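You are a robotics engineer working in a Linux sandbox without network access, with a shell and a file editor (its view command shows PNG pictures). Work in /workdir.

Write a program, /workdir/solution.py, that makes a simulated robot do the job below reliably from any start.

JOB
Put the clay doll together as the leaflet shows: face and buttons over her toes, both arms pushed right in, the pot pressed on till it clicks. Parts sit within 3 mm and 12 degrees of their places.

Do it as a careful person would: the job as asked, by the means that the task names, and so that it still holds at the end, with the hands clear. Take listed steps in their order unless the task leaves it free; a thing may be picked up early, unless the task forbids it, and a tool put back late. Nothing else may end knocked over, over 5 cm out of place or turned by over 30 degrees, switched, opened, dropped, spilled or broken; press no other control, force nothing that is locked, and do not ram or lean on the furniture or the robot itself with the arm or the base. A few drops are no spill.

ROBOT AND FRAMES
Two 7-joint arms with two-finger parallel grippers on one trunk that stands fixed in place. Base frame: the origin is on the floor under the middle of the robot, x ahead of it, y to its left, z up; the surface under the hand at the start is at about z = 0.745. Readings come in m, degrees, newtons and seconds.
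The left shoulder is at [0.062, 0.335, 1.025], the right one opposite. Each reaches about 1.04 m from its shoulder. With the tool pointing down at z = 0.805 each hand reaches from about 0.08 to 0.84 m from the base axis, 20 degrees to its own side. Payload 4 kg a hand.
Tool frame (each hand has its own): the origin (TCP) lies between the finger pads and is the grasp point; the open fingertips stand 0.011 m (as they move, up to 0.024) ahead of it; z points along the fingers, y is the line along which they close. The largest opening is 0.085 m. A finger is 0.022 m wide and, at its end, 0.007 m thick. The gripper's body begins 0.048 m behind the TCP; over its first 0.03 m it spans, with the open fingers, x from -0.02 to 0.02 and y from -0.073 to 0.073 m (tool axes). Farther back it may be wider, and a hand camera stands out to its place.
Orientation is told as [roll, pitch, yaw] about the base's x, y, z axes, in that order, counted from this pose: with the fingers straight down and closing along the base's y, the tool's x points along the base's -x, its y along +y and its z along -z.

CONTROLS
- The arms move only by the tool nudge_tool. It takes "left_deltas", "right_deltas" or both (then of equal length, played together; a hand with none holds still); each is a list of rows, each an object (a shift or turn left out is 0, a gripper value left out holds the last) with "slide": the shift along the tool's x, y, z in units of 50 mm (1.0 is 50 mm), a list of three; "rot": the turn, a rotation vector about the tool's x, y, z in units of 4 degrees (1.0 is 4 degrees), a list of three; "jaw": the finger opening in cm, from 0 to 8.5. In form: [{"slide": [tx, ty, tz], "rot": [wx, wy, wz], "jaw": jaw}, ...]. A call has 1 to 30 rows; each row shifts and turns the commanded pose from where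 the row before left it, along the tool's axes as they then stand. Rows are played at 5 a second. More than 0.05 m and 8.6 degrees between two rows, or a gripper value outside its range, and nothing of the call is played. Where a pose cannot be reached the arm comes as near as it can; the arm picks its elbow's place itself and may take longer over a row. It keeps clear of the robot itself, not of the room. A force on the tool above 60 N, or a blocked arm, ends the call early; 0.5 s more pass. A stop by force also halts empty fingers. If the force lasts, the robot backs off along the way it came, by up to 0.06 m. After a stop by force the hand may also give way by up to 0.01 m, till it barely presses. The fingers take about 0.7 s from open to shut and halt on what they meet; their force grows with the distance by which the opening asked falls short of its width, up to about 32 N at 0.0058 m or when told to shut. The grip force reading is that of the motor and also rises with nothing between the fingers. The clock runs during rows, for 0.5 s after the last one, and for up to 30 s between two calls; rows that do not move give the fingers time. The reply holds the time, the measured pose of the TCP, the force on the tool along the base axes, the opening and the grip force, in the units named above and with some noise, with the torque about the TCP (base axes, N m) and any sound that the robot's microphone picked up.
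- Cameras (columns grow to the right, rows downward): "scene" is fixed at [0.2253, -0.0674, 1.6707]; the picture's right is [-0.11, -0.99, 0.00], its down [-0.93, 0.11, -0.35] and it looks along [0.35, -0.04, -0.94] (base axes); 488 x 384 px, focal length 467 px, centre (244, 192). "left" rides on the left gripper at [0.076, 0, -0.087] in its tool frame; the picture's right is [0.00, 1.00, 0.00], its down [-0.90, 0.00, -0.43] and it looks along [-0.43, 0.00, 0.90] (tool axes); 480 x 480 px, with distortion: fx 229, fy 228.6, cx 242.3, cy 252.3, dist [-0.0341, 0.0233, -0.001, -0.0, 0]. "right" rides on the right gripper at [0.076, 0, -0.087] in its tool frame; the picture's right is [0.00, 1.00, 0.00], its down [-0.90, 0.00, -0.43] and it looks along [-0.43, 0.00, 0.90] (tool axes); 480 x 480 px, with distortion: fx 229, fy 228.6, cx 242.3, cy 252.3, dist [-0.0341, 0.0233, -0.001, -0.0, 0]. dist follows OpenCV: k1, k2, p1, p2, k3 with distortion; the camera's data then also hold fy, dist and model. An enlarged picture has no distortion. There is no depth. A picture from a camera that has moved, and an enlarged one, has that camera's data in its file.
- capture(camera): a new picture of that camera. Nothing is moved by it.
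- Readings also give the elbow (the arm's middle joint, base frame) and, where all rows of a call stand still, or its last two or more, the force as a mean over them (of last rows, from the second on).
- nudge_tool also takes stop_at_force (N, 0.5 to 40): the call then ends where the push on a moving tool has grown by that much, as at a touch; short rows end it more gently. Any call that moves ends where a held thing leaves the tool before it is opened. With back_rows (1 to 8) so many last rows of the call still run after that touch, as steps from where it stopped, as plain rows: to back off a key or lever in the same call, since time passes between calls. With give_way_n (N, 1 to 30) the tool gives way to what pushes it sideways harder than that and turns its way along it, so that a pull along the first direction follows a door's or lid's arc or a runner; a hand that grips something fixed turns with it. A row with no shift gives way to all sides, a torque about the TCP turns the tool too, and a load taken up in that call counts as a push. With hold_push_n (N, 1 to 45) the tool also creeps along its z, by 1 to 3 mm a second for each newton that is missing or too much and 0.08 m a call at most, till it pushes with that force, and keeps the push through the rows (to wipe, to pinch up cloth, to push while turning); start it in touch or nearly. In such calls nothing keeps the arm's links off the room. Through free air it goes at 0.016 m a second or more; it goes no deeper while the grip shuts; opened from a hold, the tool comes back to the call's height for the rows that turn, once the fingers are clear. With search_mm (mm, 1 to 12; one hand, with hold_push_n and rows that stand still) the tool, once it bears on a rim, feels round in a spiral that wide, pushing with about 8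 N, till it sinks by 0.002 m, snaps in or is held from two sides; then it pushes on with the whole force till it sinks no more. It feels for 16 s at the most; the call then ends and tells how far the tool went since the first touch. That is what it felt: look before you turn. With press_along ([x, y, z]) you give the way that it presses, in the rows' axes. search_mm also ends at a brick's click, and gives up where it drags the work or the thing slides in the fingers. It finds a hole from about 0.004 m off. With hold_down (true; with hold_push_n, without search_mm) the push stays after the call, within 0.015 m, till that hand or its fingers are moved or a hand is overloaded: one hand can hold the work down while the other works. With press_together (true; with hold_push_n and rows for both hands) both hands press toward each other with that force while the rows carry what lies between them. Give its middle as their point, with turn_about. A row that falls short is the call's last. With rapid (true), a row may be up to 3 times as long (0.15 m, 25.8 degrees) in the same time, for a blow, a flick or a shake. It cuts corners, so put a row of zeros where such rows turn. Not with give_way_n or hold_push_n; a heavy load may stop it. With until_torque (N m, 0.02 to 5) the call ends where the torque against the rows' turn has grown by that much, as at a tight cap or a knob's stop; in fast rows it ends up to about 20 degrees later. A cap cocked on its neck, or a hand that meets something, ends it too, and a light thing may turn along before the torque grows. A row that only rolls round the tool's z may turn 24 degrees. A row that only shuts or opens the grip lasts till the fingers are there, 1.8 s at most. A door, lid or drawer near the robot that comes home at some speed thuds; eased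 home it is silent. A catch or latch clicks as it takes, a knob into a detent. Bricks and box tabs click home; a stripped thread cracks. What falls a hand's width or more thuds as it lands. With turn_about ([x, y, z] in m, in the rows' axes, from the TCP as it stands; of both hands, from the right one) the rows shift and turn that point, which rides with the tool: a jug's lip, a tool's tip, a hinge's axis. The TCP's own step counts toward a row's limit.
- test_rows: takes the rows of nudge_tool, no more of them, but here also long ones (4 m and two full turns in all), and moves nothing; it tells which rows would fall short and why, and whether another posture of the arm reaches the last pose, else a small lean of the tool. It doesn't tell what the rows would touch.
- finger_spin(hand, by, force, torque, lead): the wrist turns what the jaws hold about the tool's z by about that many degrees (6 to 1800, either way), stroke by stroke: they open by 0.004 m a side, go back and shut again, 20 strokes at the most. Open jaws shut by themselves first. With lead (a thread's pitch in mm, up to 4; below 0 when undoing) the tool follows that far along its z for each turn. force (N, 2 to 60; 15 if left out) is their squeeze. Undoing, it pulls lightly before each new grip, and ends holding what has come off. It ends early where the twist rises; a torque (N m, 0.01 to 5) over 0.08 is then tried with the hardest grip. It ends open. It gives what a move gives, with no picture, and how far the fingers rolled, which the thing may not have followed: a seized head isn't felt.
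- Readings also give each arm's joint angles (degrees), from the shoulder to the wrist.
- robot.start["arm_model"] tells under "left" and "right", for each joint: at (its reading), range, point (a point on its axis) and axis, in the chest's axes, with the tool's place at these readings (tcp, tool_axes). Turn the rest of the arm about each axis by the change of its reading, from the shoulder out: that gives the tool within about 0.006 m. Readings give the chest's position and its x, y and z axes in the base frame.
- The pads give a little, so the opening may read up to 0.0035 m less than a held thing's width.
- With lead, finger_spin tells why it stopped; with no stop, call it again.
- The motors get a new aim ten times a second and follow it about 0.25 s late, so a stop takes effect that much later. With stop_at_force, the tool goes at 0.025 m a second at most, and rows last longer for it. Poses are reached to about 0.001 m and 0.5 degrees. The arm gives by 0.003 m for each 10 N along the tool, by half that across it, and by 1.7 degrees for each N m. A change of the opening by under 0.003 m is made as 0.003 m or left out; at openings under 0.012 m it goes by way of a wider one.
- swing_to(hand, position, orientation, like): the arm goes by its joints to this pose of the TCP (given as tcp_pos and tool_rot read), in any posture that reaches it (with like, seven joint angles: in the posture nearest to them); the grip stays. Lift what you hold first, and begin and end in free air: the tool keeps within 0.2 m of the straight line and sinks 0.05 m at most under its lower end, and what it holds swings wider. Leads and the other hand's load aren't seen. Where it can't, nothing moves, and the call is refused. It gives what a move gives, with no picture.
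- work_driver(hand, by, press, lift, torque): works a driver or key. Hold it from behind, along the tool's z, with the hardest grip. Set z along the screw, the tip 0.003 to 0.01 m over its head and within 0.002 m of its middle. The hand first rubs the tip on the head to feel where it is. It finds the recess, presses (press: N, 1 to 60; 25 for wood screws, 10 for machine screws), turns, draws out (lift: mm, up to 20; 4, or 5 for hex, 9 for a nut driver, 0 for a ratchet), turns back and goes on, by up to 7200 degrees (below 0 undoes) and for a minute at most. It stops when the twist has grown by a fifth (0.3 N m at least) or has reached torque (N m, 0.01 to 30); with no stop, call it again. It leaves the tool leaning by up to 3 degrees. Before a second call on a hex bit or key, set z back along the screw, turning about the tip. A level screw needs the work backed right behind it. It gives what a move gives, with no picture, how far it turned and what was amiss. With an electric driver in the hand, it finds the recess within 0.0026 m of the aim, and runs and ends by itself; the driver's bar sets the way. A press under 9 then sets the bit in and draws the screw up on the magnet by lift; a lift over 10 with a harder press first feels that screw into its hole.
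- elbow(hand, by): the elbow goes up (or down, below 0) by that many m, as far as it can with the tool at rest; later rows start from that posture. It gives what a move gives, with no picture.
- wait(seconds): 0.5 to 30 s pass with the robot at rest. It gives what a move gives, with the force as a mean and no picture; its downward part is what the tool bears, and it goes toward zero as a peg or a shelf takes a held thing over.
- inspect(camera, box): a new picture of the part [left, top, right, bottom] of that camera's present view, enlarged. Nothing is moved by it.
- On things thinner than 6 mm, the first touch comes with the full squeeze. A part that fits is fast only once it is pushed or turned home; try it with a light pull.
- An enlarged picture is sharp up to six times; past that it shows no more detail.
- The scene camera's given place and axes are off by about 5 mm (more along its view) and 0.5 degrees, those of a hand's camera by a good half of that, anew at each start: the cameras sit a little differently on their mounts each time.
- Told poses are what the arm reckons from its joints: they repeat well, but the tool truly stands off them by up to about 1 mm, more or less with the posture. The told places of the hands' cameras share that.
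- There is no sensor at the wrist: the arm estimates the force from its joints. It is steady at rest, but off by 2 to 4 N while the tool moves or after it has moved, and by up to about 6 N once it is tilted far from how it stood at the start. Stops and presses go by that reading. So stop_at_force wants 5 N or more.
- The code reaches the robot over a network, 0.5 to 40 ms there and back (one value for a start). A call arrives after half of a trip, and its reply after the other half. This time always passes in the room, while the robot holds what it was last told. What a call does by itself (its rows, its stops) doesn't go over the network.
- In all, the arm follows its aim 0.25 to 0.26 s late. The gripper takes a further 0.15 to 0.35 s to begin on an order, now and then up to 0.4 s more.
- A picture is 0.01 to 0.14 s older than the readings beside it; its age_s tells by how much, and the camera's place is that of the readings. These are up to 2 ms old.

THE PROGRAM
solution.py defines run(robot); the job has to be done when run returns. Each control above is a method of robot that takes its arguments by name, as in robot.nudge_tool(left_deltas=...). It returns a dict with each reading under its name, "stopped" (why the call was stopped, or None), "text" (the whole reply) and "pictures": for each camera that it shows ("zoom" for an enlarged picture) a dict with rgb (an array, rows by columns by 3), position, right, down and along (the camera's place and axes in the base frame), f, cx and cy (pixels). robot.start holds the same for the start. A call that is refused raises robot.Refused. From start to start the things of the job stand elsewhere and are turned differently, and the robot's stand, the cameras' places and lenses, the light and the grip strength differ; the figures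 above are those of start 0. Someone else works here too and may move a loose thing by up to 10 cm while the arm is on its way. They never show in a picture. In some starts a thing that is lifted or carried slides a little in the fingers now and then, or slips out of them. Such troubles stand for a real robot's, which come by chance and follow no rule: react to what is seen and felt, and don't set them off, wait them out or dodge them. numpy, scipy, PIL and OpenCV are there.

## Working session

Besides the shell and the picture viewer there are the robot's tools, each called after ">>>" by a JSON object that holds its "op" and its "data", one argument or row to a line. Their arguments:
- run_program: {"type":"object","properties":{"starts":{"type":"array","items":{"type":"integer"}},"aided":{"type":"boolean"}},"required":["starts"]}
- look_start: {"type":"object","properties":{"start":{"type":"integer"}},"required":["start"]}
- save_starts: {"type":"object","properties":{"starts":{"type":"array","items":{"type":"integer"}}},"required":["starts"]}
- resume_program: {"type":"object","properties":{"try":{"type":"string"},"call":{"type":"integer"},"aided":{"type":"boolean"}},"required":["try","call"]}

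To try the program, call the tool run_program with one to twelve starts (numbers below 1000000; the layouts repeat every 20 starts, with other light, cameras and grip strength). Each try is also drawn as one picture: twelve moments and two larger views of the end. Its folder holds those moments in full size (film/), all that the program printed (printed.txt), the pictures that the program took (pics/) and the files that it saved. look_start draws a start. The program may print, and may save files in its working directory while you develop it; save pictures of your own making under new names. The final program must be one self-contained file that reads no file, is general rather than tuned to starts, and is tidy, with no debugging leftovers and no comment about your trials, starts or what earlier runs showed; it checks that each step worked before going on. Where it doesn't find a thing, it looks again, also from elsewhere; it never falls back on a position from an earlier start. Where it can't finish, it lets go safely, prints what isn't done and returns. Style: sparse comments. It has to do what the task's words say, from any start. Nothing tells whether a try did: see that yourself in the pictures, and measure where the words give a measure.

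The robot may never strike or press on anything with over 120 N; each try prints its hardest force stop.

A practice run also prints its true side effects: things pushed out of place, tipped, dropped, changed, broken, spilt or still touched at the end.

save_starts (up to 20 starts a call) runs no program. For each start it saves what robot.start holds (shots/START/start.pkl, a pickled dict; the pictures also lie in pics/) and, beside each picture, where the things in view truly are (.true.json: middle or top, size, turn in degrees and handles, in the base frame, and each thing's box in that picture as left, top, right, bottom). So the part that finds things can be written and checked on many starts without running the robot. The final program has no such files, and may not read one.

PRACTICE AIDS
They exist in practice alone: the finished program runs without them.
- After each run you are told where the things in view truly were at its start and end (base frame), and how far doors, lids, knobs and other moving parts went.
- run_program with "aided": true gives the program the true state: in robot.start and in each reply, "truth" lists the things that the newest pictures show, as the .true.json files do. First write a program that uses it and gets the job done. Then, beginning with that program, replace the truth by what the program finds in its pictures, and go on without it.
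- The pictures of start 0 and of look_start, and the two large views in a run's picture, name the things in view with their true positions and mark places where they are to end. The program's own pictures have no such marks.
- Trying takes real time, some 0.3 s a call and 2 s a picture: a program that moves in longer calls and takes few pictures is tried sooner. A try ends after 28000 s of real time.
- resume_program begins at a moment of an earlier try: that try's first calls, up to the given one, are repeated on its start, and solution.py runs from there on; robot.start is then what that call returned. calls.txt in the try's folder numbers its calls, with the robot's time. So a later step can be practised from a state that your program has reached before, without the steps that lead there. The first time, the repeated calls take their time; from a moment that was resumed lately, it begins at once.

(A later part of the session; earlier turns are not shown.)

```bash
cd /workdir && cat src/g_robot.py
```

```text
# ---------------------------------------------------------------- the robot

class Arm:
    """One arm with its camera. Rows count from the commanded pose, so that is kept in aim."""

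    def __init__(self, cell, name):
        start = cell.robot.start
        self.cell, self.name = cell, name
        self.chain = Chain(start["arm_model"][name], pose(start["chest position"], np.array(start["chest axes"]).T))
        self.side = self.chain.side
        self.rest = pose((0.45, 0.27 * self.side, 1.04), aim(-75 * self.side, 20, True))
        self.aim = self.tool
        self.lens = start["pictures"][name]
        self.mount = inv(self.tool) @ camera_pose(self.lens)
        self.trim, self.gains = np.eye(4), 1
        self.load = self.grip = self.free_force = None

    def reading(self, key):
        return np.array(self.cell.readings[f"{self.name}_{key}"], float)

    @property
    def tool(self):
        R = Rotation.from_euler("xyz", self.reading("tool_rot"), degrees=True).as_matrix()
        return pose(self.reading("tcp_pos"), R @ TOOL_DOWN)

    @property
    def joints(self):
        return np.radians(self.reading("joint angles"))

    @property
    def opening(self):
        return float(self.reading("opening"))

    @property
    def force(self):
        return self.reading("wrist_force")

    @property
    def forearm(self):
        elbow, wrist = self.chain.forward(self.joints)[2][0, [3, 5]]
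        return (np.linspace(elbow, wrist, 8)[:, None] + 0.075 * directions(40)).reshape(-1, 3)

    def rows(self, poses):
        steps = [inv(A) @ B for A, B in zip([self.aim, *poses], poses)]
        return [{"slide": (D[:3, 3] / 0.05).tolist(), "rot": (np.degrees(rotvec(D[:3, :3])) / 4).tolist()} for D in steps]

    def play(self, poses, jaw=None):
        for first in range(0, len(poses), 30):
            batch = poses[first:first + 30]
            rows = self.rows(batch)
            if jaw is not None:
                rows[0]["jaw"] = float(np.clip(100 * jaw, 0, 8.5))
            reply = self.cell.call("nudge_tool", **{f"{self.name}_deltas": rows})
            self.check(reply, batch[-1])

    def check(self, reply, goal):
        fault = reply["stopped"] or next((key for key in reply if "out of reach" in key), None)
        self.aim = self.tool if fault else goal
        if self.load and (self.opening < 3 * MM or "left the tool" in (fault or "")):
            fault = f"the {self.load.name} slipped out of the fingers"
            self.load.lost, self.load = True, None
        if fault:
            raise Trouble(fault)

    def move(self, T, step=0.02, pause=0):
        self.play(between(self.aim, T, step, 6) + [T] * pause)

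    def settle(self, T, within=0.2 * MM, tries=6):
        """Corrects the aim till the tool reads as T."""
        for _ in range(tries):
            distance, angle = gap(self.tool, T)
            if distance < within and angle < 0.25:
                break
            miss = inv(self.tool) @ T
            self.play([self.aim @ twist(0.7 * np.concatenate([miss[:3, 3], rotvec(miss[:3, :3])]))] * 2)

    def swing(self, T):
        like = self.chain.postures(T[None])[0][0]
        angles = Rotation.from_matrix(T[:3, :3] @ TOOL_DOWN).as_euler("xyz", degrees=True)
        reply = self.cell.call("swing_to", hand=self.name, position=T[:3, 3].tolist(), orientation=angles.tolist(),
                               like=np.degrees(like).tolist())
        self.check(reply, T)

    def open(self, opening):
        self.load = None
        self.play([self.aim] * 3, opening)

    def shut(self):
        self.free_force = self.force
        self.play([self.aim] * 4, 0)

    def hold(self, part):
        self.load, self.grip = part, inv(part.T) @ self.tool

    def look(self, points=None, margin=6 * MM):
        """The whole picture, or the part of it that shows the points, enlarged."""
        if points is None:
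            picture = self.cell.call("capture", camera=self.name)["pictures"][self.name]
            self.gains = white_balance(picture, self.gains)
        else:
            p = apply(inv(self.tool @ self.mount @ self.trim), points)
            scale = self.lens["f"] / np.maximum(p[:, 2:], 0.02)
            pixels = p[:, :2] * scale + [self.lens["cx"], self.lens["cy"]]
            low, high = (pixels - margin * scale).min(0), (pixels + margin * scale).max(0)
            size = len(self.lens["rgb"])
            half = int(np.clip((high - low).max() / 2, size / 12, size / 2))
            x, y = np.clip((low + high) / 2, half, size - half).astype(int).tolist()
            box = [x - half, y - half, x + half, y + half]
            picture = self.cell.call("inspect", camera=self.name, box=box)["pictures"]["zoom"]
        return View(picture, camera_pose(picture) @ self.trim, self.gains, self.cell.screens())


def white_balance(picture, otherwise):
    """Gains that give the board's felt its own colour."""
    rgb = cv2.blur(np.asarray(picture["rgb"], np.float32), (5, 5))[::3, ::3].reshape(-1, 3)
    r, g, b = rgb.T
    felt = rgb[(r > 1.15 * g) & (b > 1.2 * g) & (r < 1.4 * b) & (g > 20)]
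    return PURPLE / np.percentile(felt, 65, axis=0) if len(felt) > 200 else otherwise


class Obstacles:
    """Points that a hand has to keep clear of, over the board and the table."""

    def __init__(self, board, clouds):
        self.to_board, self.points = inv(board.T), np.vstack(clouds)

    @cached_property
    def tree(self):
        return cKDTree(self.points)

    def heights(self, points, tcp):
        """How high the points are over what lies under them. Far from the board and the fingers that may be clutter."""
        p = apply(self.to_board, points)
        off = (np.abs(p[:, :2]) - BOARD[:2]).max(1)
        cluttered = (off > 0.1) & (np.linalg.norm(points - tcp, axis=1) > 0.14)
        return p[:, 2] + BOARD[2] * (off > 3 * MM) - 0.09 * cluttered

    def room(self, T, opening, load=None):
        """The room that a hand at T has to spare; load holds points, in the tool's frame, of what it carries."""
        hand = gripper(opening)
        corners = hand.mesh.vertices
        room = (self.heights(apply(T, corners), T[:3, 3]) - 0.3 * MM + 0.05 * np.minimum(corners[:, 2], 0)).min()
        if room > -3 * MM:
            room = min(room, hand.room(apply(inv(T), self.points)))
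        if load is not None:
            points = apply(T, load)
            room = min(room, self.tree.query(points, distance_upper_bound=FAR)[0].min() - MM,
                       self.heights(points, T[:3, 3]).min())
        return room


class Cell:
    """The robot, what is known of the things around it, and ways to move among them."""

    def __init__(self, robot):
        self.robot, self.readings, self.clicks = robot, dict(robot.start), 0
        self.arms = [Arm(self, name) for name in HANDS]
        self.board, self.plinth = Thing("board", make_board()), Thing("plinth", make_plinth())
        self.board.cloud = self.board.cloud[self.board.cloud[:, 2] > MM]
        self.leaflet = Thing("leaflet", make_leaflet(), 10 * MM)
        self.parts, self.doll = make_parts(), [self.plinth]
        self.bodice = self.parts[2]

    def call(self, control, **arguments):
        try:
            reply = getattr(self.robot, control)(**arguments)
        except self.robot.Refused as refusal:
            raise Trouble(f"{control} was refused: {refusal}") from refusal
        self.readings.update(reply)
        self.clicks += any(word in str(reply.get("heard")) for word in ("snap", "click"))
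        for arm in self.arms:
            if arm.load:
                arm.load.T = arm.tool @ inv(arm.grip)
        return reply

    def other(self, arm):
        return self.arms[arm is self.arms[0]]

    def free_hand(self, place):
        return max((arm for arm in self.arms if not arm.load), key=lambda arm: arm.side * place[1])

    def known(self):
        return [thing for thing in (self.board, self.leaflet, self.plinth, *self.parts) if not thing.lost]

    def screens(self):
        return [(thing, thing.T) for thing in self.known()] + [(gripper(arm.opening), arm.tool) for arm in self.arms]

    def obstacles(self, without=(), hand=None, more=()):
        clouds = [thing.points for thing in self.known() if thing not in without]
        if hand:
            clouds += [apply(hand.tool, gripper(hand.opening).cloud), hand.forearm]
        return Obstacles(self.board, [*clouds, *more])

    def routes(self, arm, goal):
        """Ways to a pose as lists of legs: the direct one first, then wider and wider ones."""
        start = arm.aim
        distance, angle = gap(start, goal)
        if distance < 0.1 and angle < 25:
            yield [between(start, goal, 0.015, 5)]
        lowest = min(start[2, 3], goal[2, 3])
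        for detour, rise, back in product(([], [arm.rest]), (0, 0.04, 0.08, 0.13, 0.18, 0.24, 0.3), (0, 0.05)):
            ends = [[backed(T, back)] * (back > 0) for T in (start, goal)]
            for end, T in zip(ends, (backed(start, back), backed(goal, back))):
                end += [shifted(T, (lowest + rise - T[2, 3]) * EZ)] * bool(T[2, 3] < lowest + rise)
            leaving, coming = [start, *ends[0]], [*ends[1][::-1], goal]
            here, reached = arm.chain.solve(leaving[-1][None], [arm.joints])
            stops = [*detour, coming[0]]
            postures, strains = arm.chain.postures(np.array(stops))
            if reached[0] and np.isfinite(strains).all():
                up, down = ([between(A, B, 0.02, 5) for A, B in zip(way, way[1:])] for way in (leaving, coming))
                yield up + [arm.chain.sweep(a, b) + [T] for a, b, T in zip([*here, *postures], postures, stops)] + down

    def travel(self, arm, goal):
        """Takes the hand to a pose through free air, and lets it come to rest."""
        distance, angle = gap(arm.aim, arm.tool)
        if distance > 8 * MM or angle > 3:
            arm.aim = arm.tool
        obstacles = self.obstacles([arm.load], self.other(arm))
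        load = apply(inv(arm.grip), arm.load.cloud[::4]) if arm.load else None
        ends = [(T[:3, 3], obstacles.room(T, arm.opening, load)) for T in (arm.aim, goal)]
        if ends[1][1] < -MM:
            raise Trouble(f"there is no room for the {arm.name} hand")

        def tightness(T):
            wanted = min(18 * MM, *(room + 0.1 * np.linalg.norm(T[:3, 3] - p) for p, room in ends))
            return (wanted - obstacles.room(T, arm.opening, load)) / (max(wanted, 0) + 2 * MM)

        best, route = 0.75, None
        for legs in self.routes(arm, goal):
            poses = sum(legs, [])
            passed = list(takewhile(lambda value: value < best, map(tightness, poses)))
            if len(passed) == len(poses):
                best, route = max(passed), legs
            if best < 0.3:
                break
        if not route:
            raise Trouble(f"the {arm.name} hand has no free way")
        for leg in route[:-1] + [route[-1] + [goal] * 2]:
            arm.play(leg)

    def park(self, *arms):
        for arm in arms:
            if gap(arm.aim, arm.rest)[0] > 5 * MM:
                self.travel(arm, arm.rest)
            if np.abs(arm.joints - arm.chain.postures(arm.rest[None])[0]).max() > 0.5:
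                arm.swing(arm.rest)

    def take_view(self, arm, points, dislike, keep_off=(), distance=0.19):
        """Brings a hand's camera to where it sees the points; dislike gives the cost of each line of sight.

        keep_off lists poses that the other hand is about to take."""
        other, target = self.other(arm), points.mean(0)
        axes = np.array([aim(*angles) for angles in product(range(0, 360, 15), range(5, 80, 10), (True, False))])
        sights = unit([(x, y, 1) for x in (-0.45, 0, 0.45) for y in (-0.6, -0.3, 0)])
        cameras = np.array([arm.mount[:3, 3] + d * arm.mount[:3, :3] @ sight
                            for d in (distance, 1.25 * distance, 1.6 * distance) for sight in sights])
        rays = np.einsum("nij,mj->nmi", axes, cameras - arm.mount[:3, 3])
        cost = dislike(unit(rays)) + 2 * np.linalg.norm(rays, axis=2) / distance + np.tile(4 * (1 - sights[:, 2]), 3)
        cost += 2 * np.maximum(0, arm.side * axes[:, 1, 2:])
        obstacles = self.obstacles([arm.load], other, [apply(T, gripper(other.opening).cloud) for T in keep_off])
        screens = [(gripper(other.opening), T) for T in keep_off[:1]] + [(self.leaflet, self.leaflet.T)]
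        order = np.argsort(cost.ravel())
        for first in range(0, 3000, 600):
            n, m = np.unravel_index(order[first:first + 600], cost.shape)
            poses = np.array([pose(target - R @ camera, R) for R, camera in zip(axes[n], cameras[m])])
            total = cost[n, m] + arm.chain.postures(poses)[1]
            for T in poses[np.argsort(total)[:np.isfinite(total).sum()]]:
                eye = apply(T, arm.mount[:3, 3])
                if obstacles.room(T, arm.opening) > 15 * MM and not any(
                        thing.mesh.hides(apply(inv(F), eye), apply(inv(F), points)).mean() > 0.4 for thing, F in screens):
                    return self.travel(arm, T)
        raise Trouble("there is no place to look from")
```

```bash
cd /workdir && cat src/h_find.py src/i_take.py
```

```text
# ---------------------------------------------------------------- finding things

def from_above(rays):
    return 6 * (1 + rays[..., 2])


class Lookout(Cell):
    """Finds the board, the leaflet and the parts."""

    def calibrate(self, arm):
        """Finds how the camera sits on its mount, from the fingers at three openings."""
        views, finger = [], make_finger()
        for opening in (0.016, 0.045, 0.085):
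            arm.open(opening)
            end = pose((0, arm.opening / 2, fingertip(arm.opening)))
            pads = [Thing("pad", finger, T=arm.tool @ pose(R=turn(EZ, a)) @ end) for a in (0, 180)]
            views.append(arm.look(np.vstack([pad.points for pad in pads])).of(pads))
            views[-1].screens = []
        told = views[0].T
        fit(views, [Play(views, (2.5, 2.5, 4), 0.02)], (6, 4, 2))
        for view in views:
            view.of(*zip(view.groups[0]))
        fit(views, [Play(views, (2.5, 2.5, 4), 0.02)], (2, 1, 0.5, 0.3))
        arm.trim = inv(told) @ views[0].T
        return views

    def overview(self):
        scene = self.call("capture", camera="scene")["pictures"]["scene"]
        views = [arm.look() for arm in self.arms]
        return [*views, View(scene, camera_pose(scene), white_balance(scene, 1), self.screens())]

    def find_board(self, views):
        grid = table_grid(3 * MM) + (TABLE + BOARD[2]) * EZ
        felt = np.max([lookup(view.likeness[0], view.project(grid)) for view in views], 0) > 0.3
        felt = cv2.morphologyEx(felt.astype(np.uint8), cv2.MORPH_OPEN, np.ones((5, 5)))
        count, labels, stats, _ = cv2.connectedComponentsWithStats(felt)
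        if count < 2:
            return False
        patch = grid[labels == 1 + stats[1:, cv2.CC_STAT_AREA].argmax()]
        middle, sides, angle = cv2.minAreaRect((patch[:, :2] / MM).astype(np.float32))
        if np.abs(np.sort(sides) * MM - 2 * BOARD[:2]).max() > 0.04:
            return False

        def colours_at_seats(T):
            return sum(colour_scores(part.mesh, view, view.likeness, T[None, :3, :3],
                                     apply(T @ part.home, part.mesh.centre)[None])[0]
                       for part in self.parts for view in views)

        angle += 90 * (sides[0] > sides[1])
        place = (*np.multiply(middle, MM), TABLE + BOARD[2])
        self.board.T = max((pose(place, turn(EZ, angle + a)) for a in (0, 180)), key=colours_at_seats)
        self.board.lost = False
        return True

    def find_leaflet(self, views):
        """It stands somewhere behind the board; its outline is tried at each place there."""
        results = []
        for angle in range(-24, 25, 3):
            self.leaflet.T = pose((self.board.T[0, 3] + 0.2, self.board.T[1, 3], TABLE), turn(EZ, angle))
            shifts = np.array(list(product(np.arange(-0.09, 0.1, 0.003), np.arange(-0.15, 0.15, 0.004), [0])))
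            score = np.zeros(len(shifts))
            for view in views:
                points, normals = view.reduced(2).of([self.leaflet]).outline(self.leaflet, 60)
                if len(points):
                    small = view.reduced(2)
                    edges = small.edginess(small.project(points + shifts[:, None]), normals)
                    score += (edges / (edges + 0.1)).sum(1)
            results.append((score.max(), shifted(self.leaflet.T, shifts[score.argmax()])))
        self.leaflet.T, self.leaflet.lost = best_of(results), False

    def survey(self):
        for arm in self.arms:
            arm.move(pose((arm.aim[0, 3], arm.rest[1, 3], 1.1), arm.aim[:3, :3]))
        for arm in self.arms:
            arm.swing(arm.rest)
        fingers = {arm: self.calibrate(arm) for arm in self.arms}
        for offset in ((0, 0, 0), (0, 0, 0.1), (0.1, 0.1, 0.1), (0.1, -0.1, 0.1)):
            for arm in self.arms:
                arm.move(shifted(arm.rest, offset), pause=2)
            views = self.overview()
            if self.find_board(views):
                break
        else:
            raise Trouble("the board is nowhere to be seen")
        fit([view.of([self.board]) for view in views[:2]], [Play([self.board], (10, 10, 1), (0, 0, 3))], (12, 6, 3))
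        self.find_leaflet(views)
        self.plinth.T, self.plinth.lost = self.board.T, False
        for part in self.parts:
            part.T, part.lost = self.board.T @ part.home, False
        self.inspect_kit(fingers)
        if self.plinth.lost:
            self.find_doll()
        for part in self.parts:
            if part.lost:
                with suppress(Trouble):
                    self.find(part)

    def inspect_kit(self, fingers):
        """Looks at each half of the board from two sides: for what is at its seat, and to trim the cameras."""
        seen = {arm: [] for arm in self.arms}
        for arm in self.arms:
            mine = [part for part in self.parts if (part.T[1, 3] - self.board.T[1, 3]) * arm.side > 0]
            middles = np.array([thing.centre for thing in (self.plinth, self.plinth, *mine)])
            for dislike in (from_above, lambda rays: 8 * (1 - rays @ unit([0.6, -0.6 * arm.side, -0.7]))):
                self.take_view(arm, middles, dislike, distance=0.27)
                seen[arm].append(arm.look().of([self.board]))
                seen[arm] += [arm.look(thing.points, 12 * MM).of([thing]) for thing in (self.plinth, *mine)]
            self.park(arm)
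        views, kit = sum(seen.values(), []), [self.plinth, *self.parts]
        own = {thing: [view for view in views if view.groups == [[thing]]] for thing in kit}
        for thing in kit:
            thing.lost = colouring(own[thing], thing) < 0.25
        views = [view for view in views if not view.groups[0][0].lost]
        told = {arm: fingers[arm][0].T @ inv(arm.trim) for arm in self.arms}
        plays = [Play([thing], (1, 1, 0), (0, 0, 2)) for thing in kit[:-2] if not thing.lost]
        plays.append(Play([self.board, *kit], (3, 3, 2), (0, 0, 1), self.board.T))
        plays += [Play(seen[arm] + fingers[arm], 2, 0.3) for arm in self.arms]
        plays += [Play(half, 0.5, 0.05) for arm in self.arms for half in np.array_split(seen[arm], 2)]
        fit(views + sum(fingers.values(), []), plays, (4, 2, 1, 0.5, 0.3))
        for thing in kit:
            thing.lost = not present(own[thing], thing)
        for arm in self.arms:
            arm.trim = inv(told[arm]) @ fingers[arm][0].T

    def examine(self, thing, place):
        """Looks closely at a place from two sides, and sets the thing's pose if it is there."""
        arm = self.free_hand(place)
        around = place + (thing.mesh.radius + 8 * MM) * directions(20)
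        self.park(self.other(arm))
        self.take_view(arm, around, from_above, distance=0.22)
        first = arm.look(around)
        sight = unit(place - first.T[:3, 3])
        self.take_view(arm, around, lambda rays: 40 * (rays @ sight - 0.75) ** 2 + self.in_the_way(place, rays), distance=0.22)
        views = [first, arm.look(around)]
        recognise(thing, views, place)
        thing.lost = not (present(views, thing) and -4 * MM < thing.points[:, 2].min() - TABLE < 0.04)

    def in_the_way(self, place, rays):
        """A cost for lines of sight to a place that pass through known things."""
        points = self.obstacles().points[::10] - place
        points = unit(points[np.linalg.norm(points, axis=1) > 0.03])
        return 10 * np.maximum(0, 0.3 - cKDTree(points).query(-rays)[0])

    def find(self, thing):
        """Looks for a thing all over the table, from one side after another."""
        thing.lost = True
        for x, y in ((0, 0), (0.05, 0.12), (0.05, -0.12), (-0.2, 0.15), (-0.2, -0.15)):
            self.park(*self.arms)
            if y:
                self.take_view(self.arms[y < 0], self.board.T[None, :3, 3] + (x, y, 0), from_above, distance=0.33)
            for place in sightings(thing, self.overview(), self.board):
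                with suppress(Trouble):
                    self.examine(thing, place)
                if not thing.lost:
                    return
        raise Trouble(f"the {thing.name} is nowhere to be seen")

    def doll_plays(self):
        return [Play(self.doll, (3, 3, 1), (0.02, 0.02, 3), self.plinth.T),
                *(Play([part], (0.2, 0.2, 0.2), (0.1, 0.1, 2)) for part in self.doll[1:])]

    def move_doll(self, T):
        """Sets the plinth's pose, and takes along what is on it."""
        change = T @ inv(self.plinth.T)
        for thing in self.doll:
            thing.T = change @ thing.T

    def whole_doll(self, arm, margin=6 * MM):
        return arm.look(np.vstack([thing.points for thing in self.doll]), margin).of(self.doll)

    def check_doll(self, arm):
        expected, view = self.plinth.T, self.whole_doll(arm)
        fit([view], self.doll_plays()[:1], (8, 3, 1, 0.5))
        self.plinth.lost = not present([view], self.plinth)
        if self.plinth.lost:
            self.move_doll(expected)
            raise Trouble("the doll isn't where it was")
        return view

    def find_doll(self):
        """Finds the standing doll by its colours, then which way it is turned by its outline."""
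        def likeliest(views, reach, step):
            steps = np.arange(-reach, reach + MM, step)
            shifts = np.array(list(product(steps, steps, [0])))
            score = sum(colour_scores(thing.mesh, view, view.likeness, np.tile(thing.T[:3, :3], (len(shifts), 1, 1)),
                                      thing.centre + shifts) for thing in self.doll[:2] for view in views)
            return shifted(self.plinth.T, shifts[score.argmax()])

        self.park(*self.arms)
        self.move_doll(likeliest(self.overview(), 0.15, 6 * MM))
        self.plinth.lost = False
        arm = self.free_hand(self.plinth.centre)
        self.take_view(arm, self.plinth.points[::50], lambda rays: 10 * (rays[..., 2] + 0.7) ** 2 - rays[..., 0], distance=0.26)
        view = self.whole_doll(arm, 20 * MM)
        self.move_doll(likeliest([view], 24 * MM, 2 * MM))
        fit([view], self.doll_plays()[:1], (4, 2, 1))
        T, results = self.plinth.T, []
        for angle in range(-180, 180, 10):
            self.move_doll(T @ pose(R=turn(EZ, angle)))
            fit([view], self.doll_plays()[:1], (1.5, 0.7))
            results.append((sum(agreement([view], thing) for thing in self.doll if thing.turns == 1), self.plinth.T))
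        self.move_doll(best_of(results))
        self.check_doll(arm)

    def seat(self, part):
        """The pose that a part has on the finished doll."""
        return self.bodice.T @ pose(part.place - self.bodice.place) if part.side else self.plinth.T @ pose(part.place)

    def misfit(self, part):
        """How far a part stands out of its seat, how far beside its line, and by what angle it is turned from it."""
        T = inv(self.seat(part)) @ part.T
        out = T[:3, 3] @ part.outward
        angle = min(gap(T, pose(R=turn(EZ, 360 * k / part.turns)))[1] for k in range(part.turns))
        return out, np.linalg.norm(T[:3, 3] - out * part.outward), angle

    def engaged(self, part):
        out, aside, _ = self.misfit(part)
        return not part.lost and -3 * MM < out < part.depth + 2 * MM and aside < 5 * MM

    def check_seat(self, arm, part):
        """Looks whether a part is home. It then counts as on the doll; so does an arm that sticks in its socket."""
        self.doll = [thing for thing in self.doll if thing is not part]
        front, outward = self.plinth.T[:3, 0], self.plinth.T[:3, :3] @ part.outward
        part.T, part.lost = self.seat(part), False
        try:
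            self.take_view(arm, part.points[::20], lambda rays: 10 * (rays @ outward + 0.15) ** 2 - 3 * rays @ front)
        finally:
            part.lost = True
        self.check_doll(arm)
        part.T = self.seat(part)
        view = arm.look(np.vstack([part.points, part.points + part.depth * outward]), 12 * MM)
        fit([view.of(self.doll + [part])], [Play([view], 1, 0)], (1.5, 0.7, 0.3))
        for out in (0, part.depth - 6 * MM):
            part.T = shifted(self.seat(part), out * outward)
            if follow([view.of([part])], part, 0.3 + 3 * np.abs(outward), 2):
                part.lost = False
                out, aside, angle = self.misfit(part)
                home = abs(out) < (1.2 if part.snaps else 2) * MM and aside < 2 * MM and angle < 10
                if home or part.side and self.engaged(part):
                    self.doll.append(part)
                return home
        return False

# ---------------------------------------------------------------- taking parts

SLACK = 11 * MM
STANDOFF = 35 * MM
HANDOVER_COST = 5


def can_share(grip, width, second, second_width):
    """Whether a second hand can take a part from the first."""
    if grip[:3, 2] @ second[:3, 2] > 0.2:
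        return False
    to_second = inv(second) @ grip
    return all(gripper(second_width + b).room(apply(to_second, gripper(width + a).cloud)) > 1.5 * MM
               for a, b in ((0, 0), (SLACK, 0), (0, SLACK)))


class Handler(Lookout):
    """Chooses grips, picks parts up and passes them from hand to hand."""

    def facing(self, arm, part, grips):
        """The grips, turned about the part as far as it looks alike, so that the hand comes from its own side."""
        turns = np.array([pose(R=turn(EZ, 360 * k / part.turns)) for k in range(part.turns)])
        tools = self.seat(part) @ turns[:, None] @ grips
        return turns[(arm.side * (tools[..., 1, 2] + 0.15 * tools[..., 1, 0])).argmin(0)] @ grips

    def grip_costs(self, arm, obstacles, tools, widths, way, leeway=0):
        """What it costs to come to each tool pose, to shut the fingers there and to go along a way."""
        costs = np.full(len(tools), np.inf)
        for k in np.flatnonzero(tools[:, 2, 2] < 0):
            T, width, rooms = tools[k], widths[k], []
            for place, opening in ((T, width), (T, width + SLACK), (backed(T, STANDOFF / 2), width + SLACK),
                                   (backed(T, STANDOFF), width + SLACK), (shifted(T, way / 2), width), (shifted(T, way), width)):
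                rooms.append(obstacles.room(place, opening) + leeway)
                if rooms[-1] < 0:
                    break
            else:
                costs[k] = np.mean(2 / (1 + np.array(rooms) / (2 * MM)))
        free = np.flatnonzero(np.isfinite(costs))
        if len(free):
            ends = np.array([shifted(T, way) for T in tools[free]])
            costs[free] += (arm.chain.postures(tools[free])[1] + arm.chain.postures(ends)[1]) / 2
        return costs + 3 * np.maximum(0, arm.side * tools[:, 1, 2])

    def mount_costs(self, arm, part, grips, widths, drop=1.5 * MM, leeway=0):
        seat = self.seat(part)
        outward = seat[:3, :3] @ part.outward
        tools = shifted(seat, outward * (0 if part.snaps else drop)) @ self.facing(arm, part, grips)
        costs = self.grip_costs(arm, self.obstacles([part]), tools, widths, outward * (part.depth + 10 * MM), leeway)
        return costs + 0.8 * (0.7 - tools[:, 2, 0]) ** 2

    def lowest(self, arm):
        """How near to its seat the hand can bring its part; None if the grip won't do."""
        leeway = (1 if arm.load.snaps else 0.3) * MM
        for drop in np.array([1, 2, 3, 5, 8]) * MM:
            if np.isfinite(self.mount_costs(arm, arm.load, arm.grip[None], [arm.opening], drop, leeway)[0]):
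                return drop

    def in_stand(self, part):
        return part.side and gap(part.T, self.board.T @ part.home)[0] < PEG

    def way_out(self, part):
        if self.engaged(part):
            return (part.depth + 15 * MM - self.misfit(part)[0]) * EZ
        return self.board.T[:3, :3] @ part.outward * (PEG + 5 * MM) if self.in_stand(part) else 25 * MM * EZ

    def pick_costs(self, arm, part):
        grips, widths, _ = part.grips
        tools = part.T @ grips
        return self.grip_costs(arm, self.obstacles([part]), tools, widths, self.way_out(part)) + 8 * tools[:, 2, 1] ** 2

    def ranked_grips(self, part, costs):
        """Hands and grips that lead to the doll, at once or by a handover. costs are those of getting each grip."""
        grips, widths, risks = part.grips
        mounting = {arm: risks + self.mount_costs(arm, part, grips, widths) for arm in self.arms}
        choices = []
        for arm, cost in costs.items():
            choices += [(cost[k] + mounting[arm][k], arm, k) for k in cheapest(cost + mounting[arm], 40)]
            onward = mounting[self.other(arm)]
            for k in cheapest(cost + risks, 400)[::5]:
                extra = onward + 2 * (1 + grips[:, :3, 2] @ grips[k, :3, 2]) + 3 * np.abs(grips[:, :3, 1] @ grips[k, :3, 1])
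                second = next((j for j in cheapest(extra, 60) if can_share(grips[k], widths[k], grips[j], widths[j])), None)
                if second is not None:
                    choices.append((cost[k] + risks[k] + HANDOVER_COST + onward[second], arm, k))
        return [(arm, grips[k], widths[k]) for _, arm, k in sorted(choices, key=lambda choice: choice[0])]

    def grasp(self, arm, part, grip, width, play):
        """Closes in on a part while looking at it, and shuts the fingers on it."""
        arm.open(width + SLACK)
        self.travel(arm, backed(part.T @ grip, STANDOFF))
        retreat = arm.aim
        try:
            for standoff in (12 * MM, 0):
                expected = part.T
                if not follow([arm.look(part.points).of([part])], part, *play) or gap(part.T, expected)[0] > 6 * MM:
                    part.T = expected
                    raise Trouble(f"the {part.name} isn't where it was")
                arm.move(backed(part.T @ grip, standoff), 6 * MM, pause=2)
            arm.settle(part.T @ grip, 0.3 * MM, 3)
            arm.shut()
            if abs(arm.opening - width) > 5 * MM:
                raise Trouble(f"the fingers missed the {part.name}")
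        except Trouble:
            part.lost = self.other(arm).load is not part
            arm.open(width + SLACK)
            arm.move(retreat, 8 * MM)
            raise

    def let_go(self, arm):
        arm.open(arm.opening + SLACK)
        arm.move(backed(arm.aim, STANDOFF), 8 * MM)

    def pick(self, part):
        choices = self.ranked_grips(part, {arm: self.pick_costs(arm, part) for arm in self.arms})
        if not choices:
            raise Trouble(f"there is no way to take the {part.name}")
        arm, grip, width = choices[0]
        self.park(self.other(arm))
        in_stand, way = self.in_stand(part), self.way_out(part)
        self.grasp(arm, part, grip, width, ((3, 3, 0.5), 0.05 if in_stand else (0.3, 0.3, 2)))
        arm.hold(part)
        if in_stand:
            self.draw_out(arm, way)
        else:
            arm.move(shifted(arm.aim, way), 3 * MM)
        return arm

    def draw_out(self, arm, way):
        """Levels an arm that sags in its stand and draws it out. The hand yields sideways, so the board stays put."""
        level = pose(arm.load.T[:3, 3], self.board.T[:3, :3])
        arm.move(level @ inv(arm.load.T) @ arm.aim)
        for _ in range(8):
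            force = arm.force - arm.free_force
            arm.move(shifted(arm.aim, way / 8 + 0.1 * MM * (force - unit(way) * (force @ unit(way)))))

    def check_load(self, arm):
        """Finds how the part sits in the fingers; with the other hand's camera too if it has slid far."""
        arm.play([arm.aim] * 2)
        part, other = arm.load, self.other(arm)
        if not follow([arm.look(part.points).of([part])], part, 2):
            self.park(other)
            self.travel(arm, pose((0.45, 0.1 * arm.side, 1.02), aim(-90 * arm.side, 45, True)))
            around = part.centre + (part.mesh.radius + 15 * MM) * directions(20)
            self.take_view(other, around, lambda rays: 8 * (rays @ arm.tool[:3, 1]) ** 2, [arm.tool])
            views = [hand.look(around) for hand in (arm, other)]
            recognise(part, views, part.centre)
            if not present(views, part):
                self.put_down(arm)
                raise Trouble(f"the {part.name} can't be made out in the fingers")
        arm.hold(part)

    def put_down(self, arm):
        """Sets the part down on a free spot of the board."""
        part, obstacles = arm.load, self.obstacles([arm.load], self.other(arm))
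        load = apply(inv(arm.grip), part.cloud)
        spots = apply(self.board.T, list(product(np.arange(-0.08, 0.09, 0.02), np.arange(-0.22, 0.23, 0.02), [0.01])))
        spots = spots[np.argsort(-obstacles.tree.query(spots)[0])[:30]]
        axes = [aim(-90 * arm.side + a, tilt, flipped) for a, tilt, flipped in product((-30, 0, 30), (5, 25, 45), (0, 1))]
        poses = np.array([pose(spot - R @ load.mean(0) * [1, 1, 0] - ((load @ R[2]).min() + 8 * MM) * EZ, R)
                          for spot in spots for R in axes])
        costs = self.grip_costs(arm, obstacles, poses, [arm.opening] * len(poses), 25 * MM * EZ)
        for T in poses[cheapest(costs - 3 * (poses @ inv(arm.grip))[:, 2, 2] + np.linspace(0, 2, len(poses)), 1)]:
            self.travel(arm, shifted(T, 25 * MM * EZ))
            arm.move(T, 4 * MM)
            self.let_go(arm)
            part.lost = True

    def meeting(self, arm, grip, width):
        """A pose of the held part in which both hands can have it, or None."""
        other, part = self.other(arm), arm.load
        R = Rotation.random(8000, np.random.default_rng(0)).as_matrix()
        ease = sum(R @ G[:3, 2] @ unit([-0.1, -hand.side, -0.7]) for hand, G in ((arm, arm.grip), (other, grip)))
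        places = [(x, self.board.T[1, 3] / 2, z) for x in (0.42, 0.5) for z in (0.87, 0.94, 1.02)]
        poses = np.array([pose(place - M @ part.mesh.centre, M) for M in R[np.argsort(-ease)[:60]] for place in places])
        costs = arm.chain.postures(poses @ arm.grip)[1] + other.chain.postures(poses @ grip)[1] + 8 * poses[:, 2, 3]
        obstacles = self.obstacles([part])
        return next((T for T in poses[cheapest(costs, 100)] if obstacles.room(T @ arm.grip, arm.opening) > 20 * MM
                     and obstacles.room(T @ grip, width + SLACK) > 20 * MM), None)

    def hand_over(self, arm):
        other, part = self.other(arm), arm.load
        costs = [2 * grip[:3, 2] @ arm.grip[:3, 2] if can_share(arm.grip, arm.opening, grip, width) else np.inf
                 for grip, width in zip(*part.grips[:2])]
        for _, grip, width in self.ranked_grips(part, {other: np.array(costs)})[:20]:
            place = self.meeting(arm, grip, width)
            if place is not None:
                break
        else:
            self.put_down(arm)
            raise Trouble(f"there is no way to pass the {part.name} on")
        self.park(other)
        self.travel(arm, place @ arm.grip)
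        self.check_load(arm)
        self.grasp(other, part, grip, width, (1.5, 1))
        self.let_go(arm)
        other.load, other.grip = part, grip
        self.park(arm)
        self.check_load(other)


def cheapest(costs, count):
    return np.argsort(costs)[:min(count, np.isfinite(costs).sum())]
```

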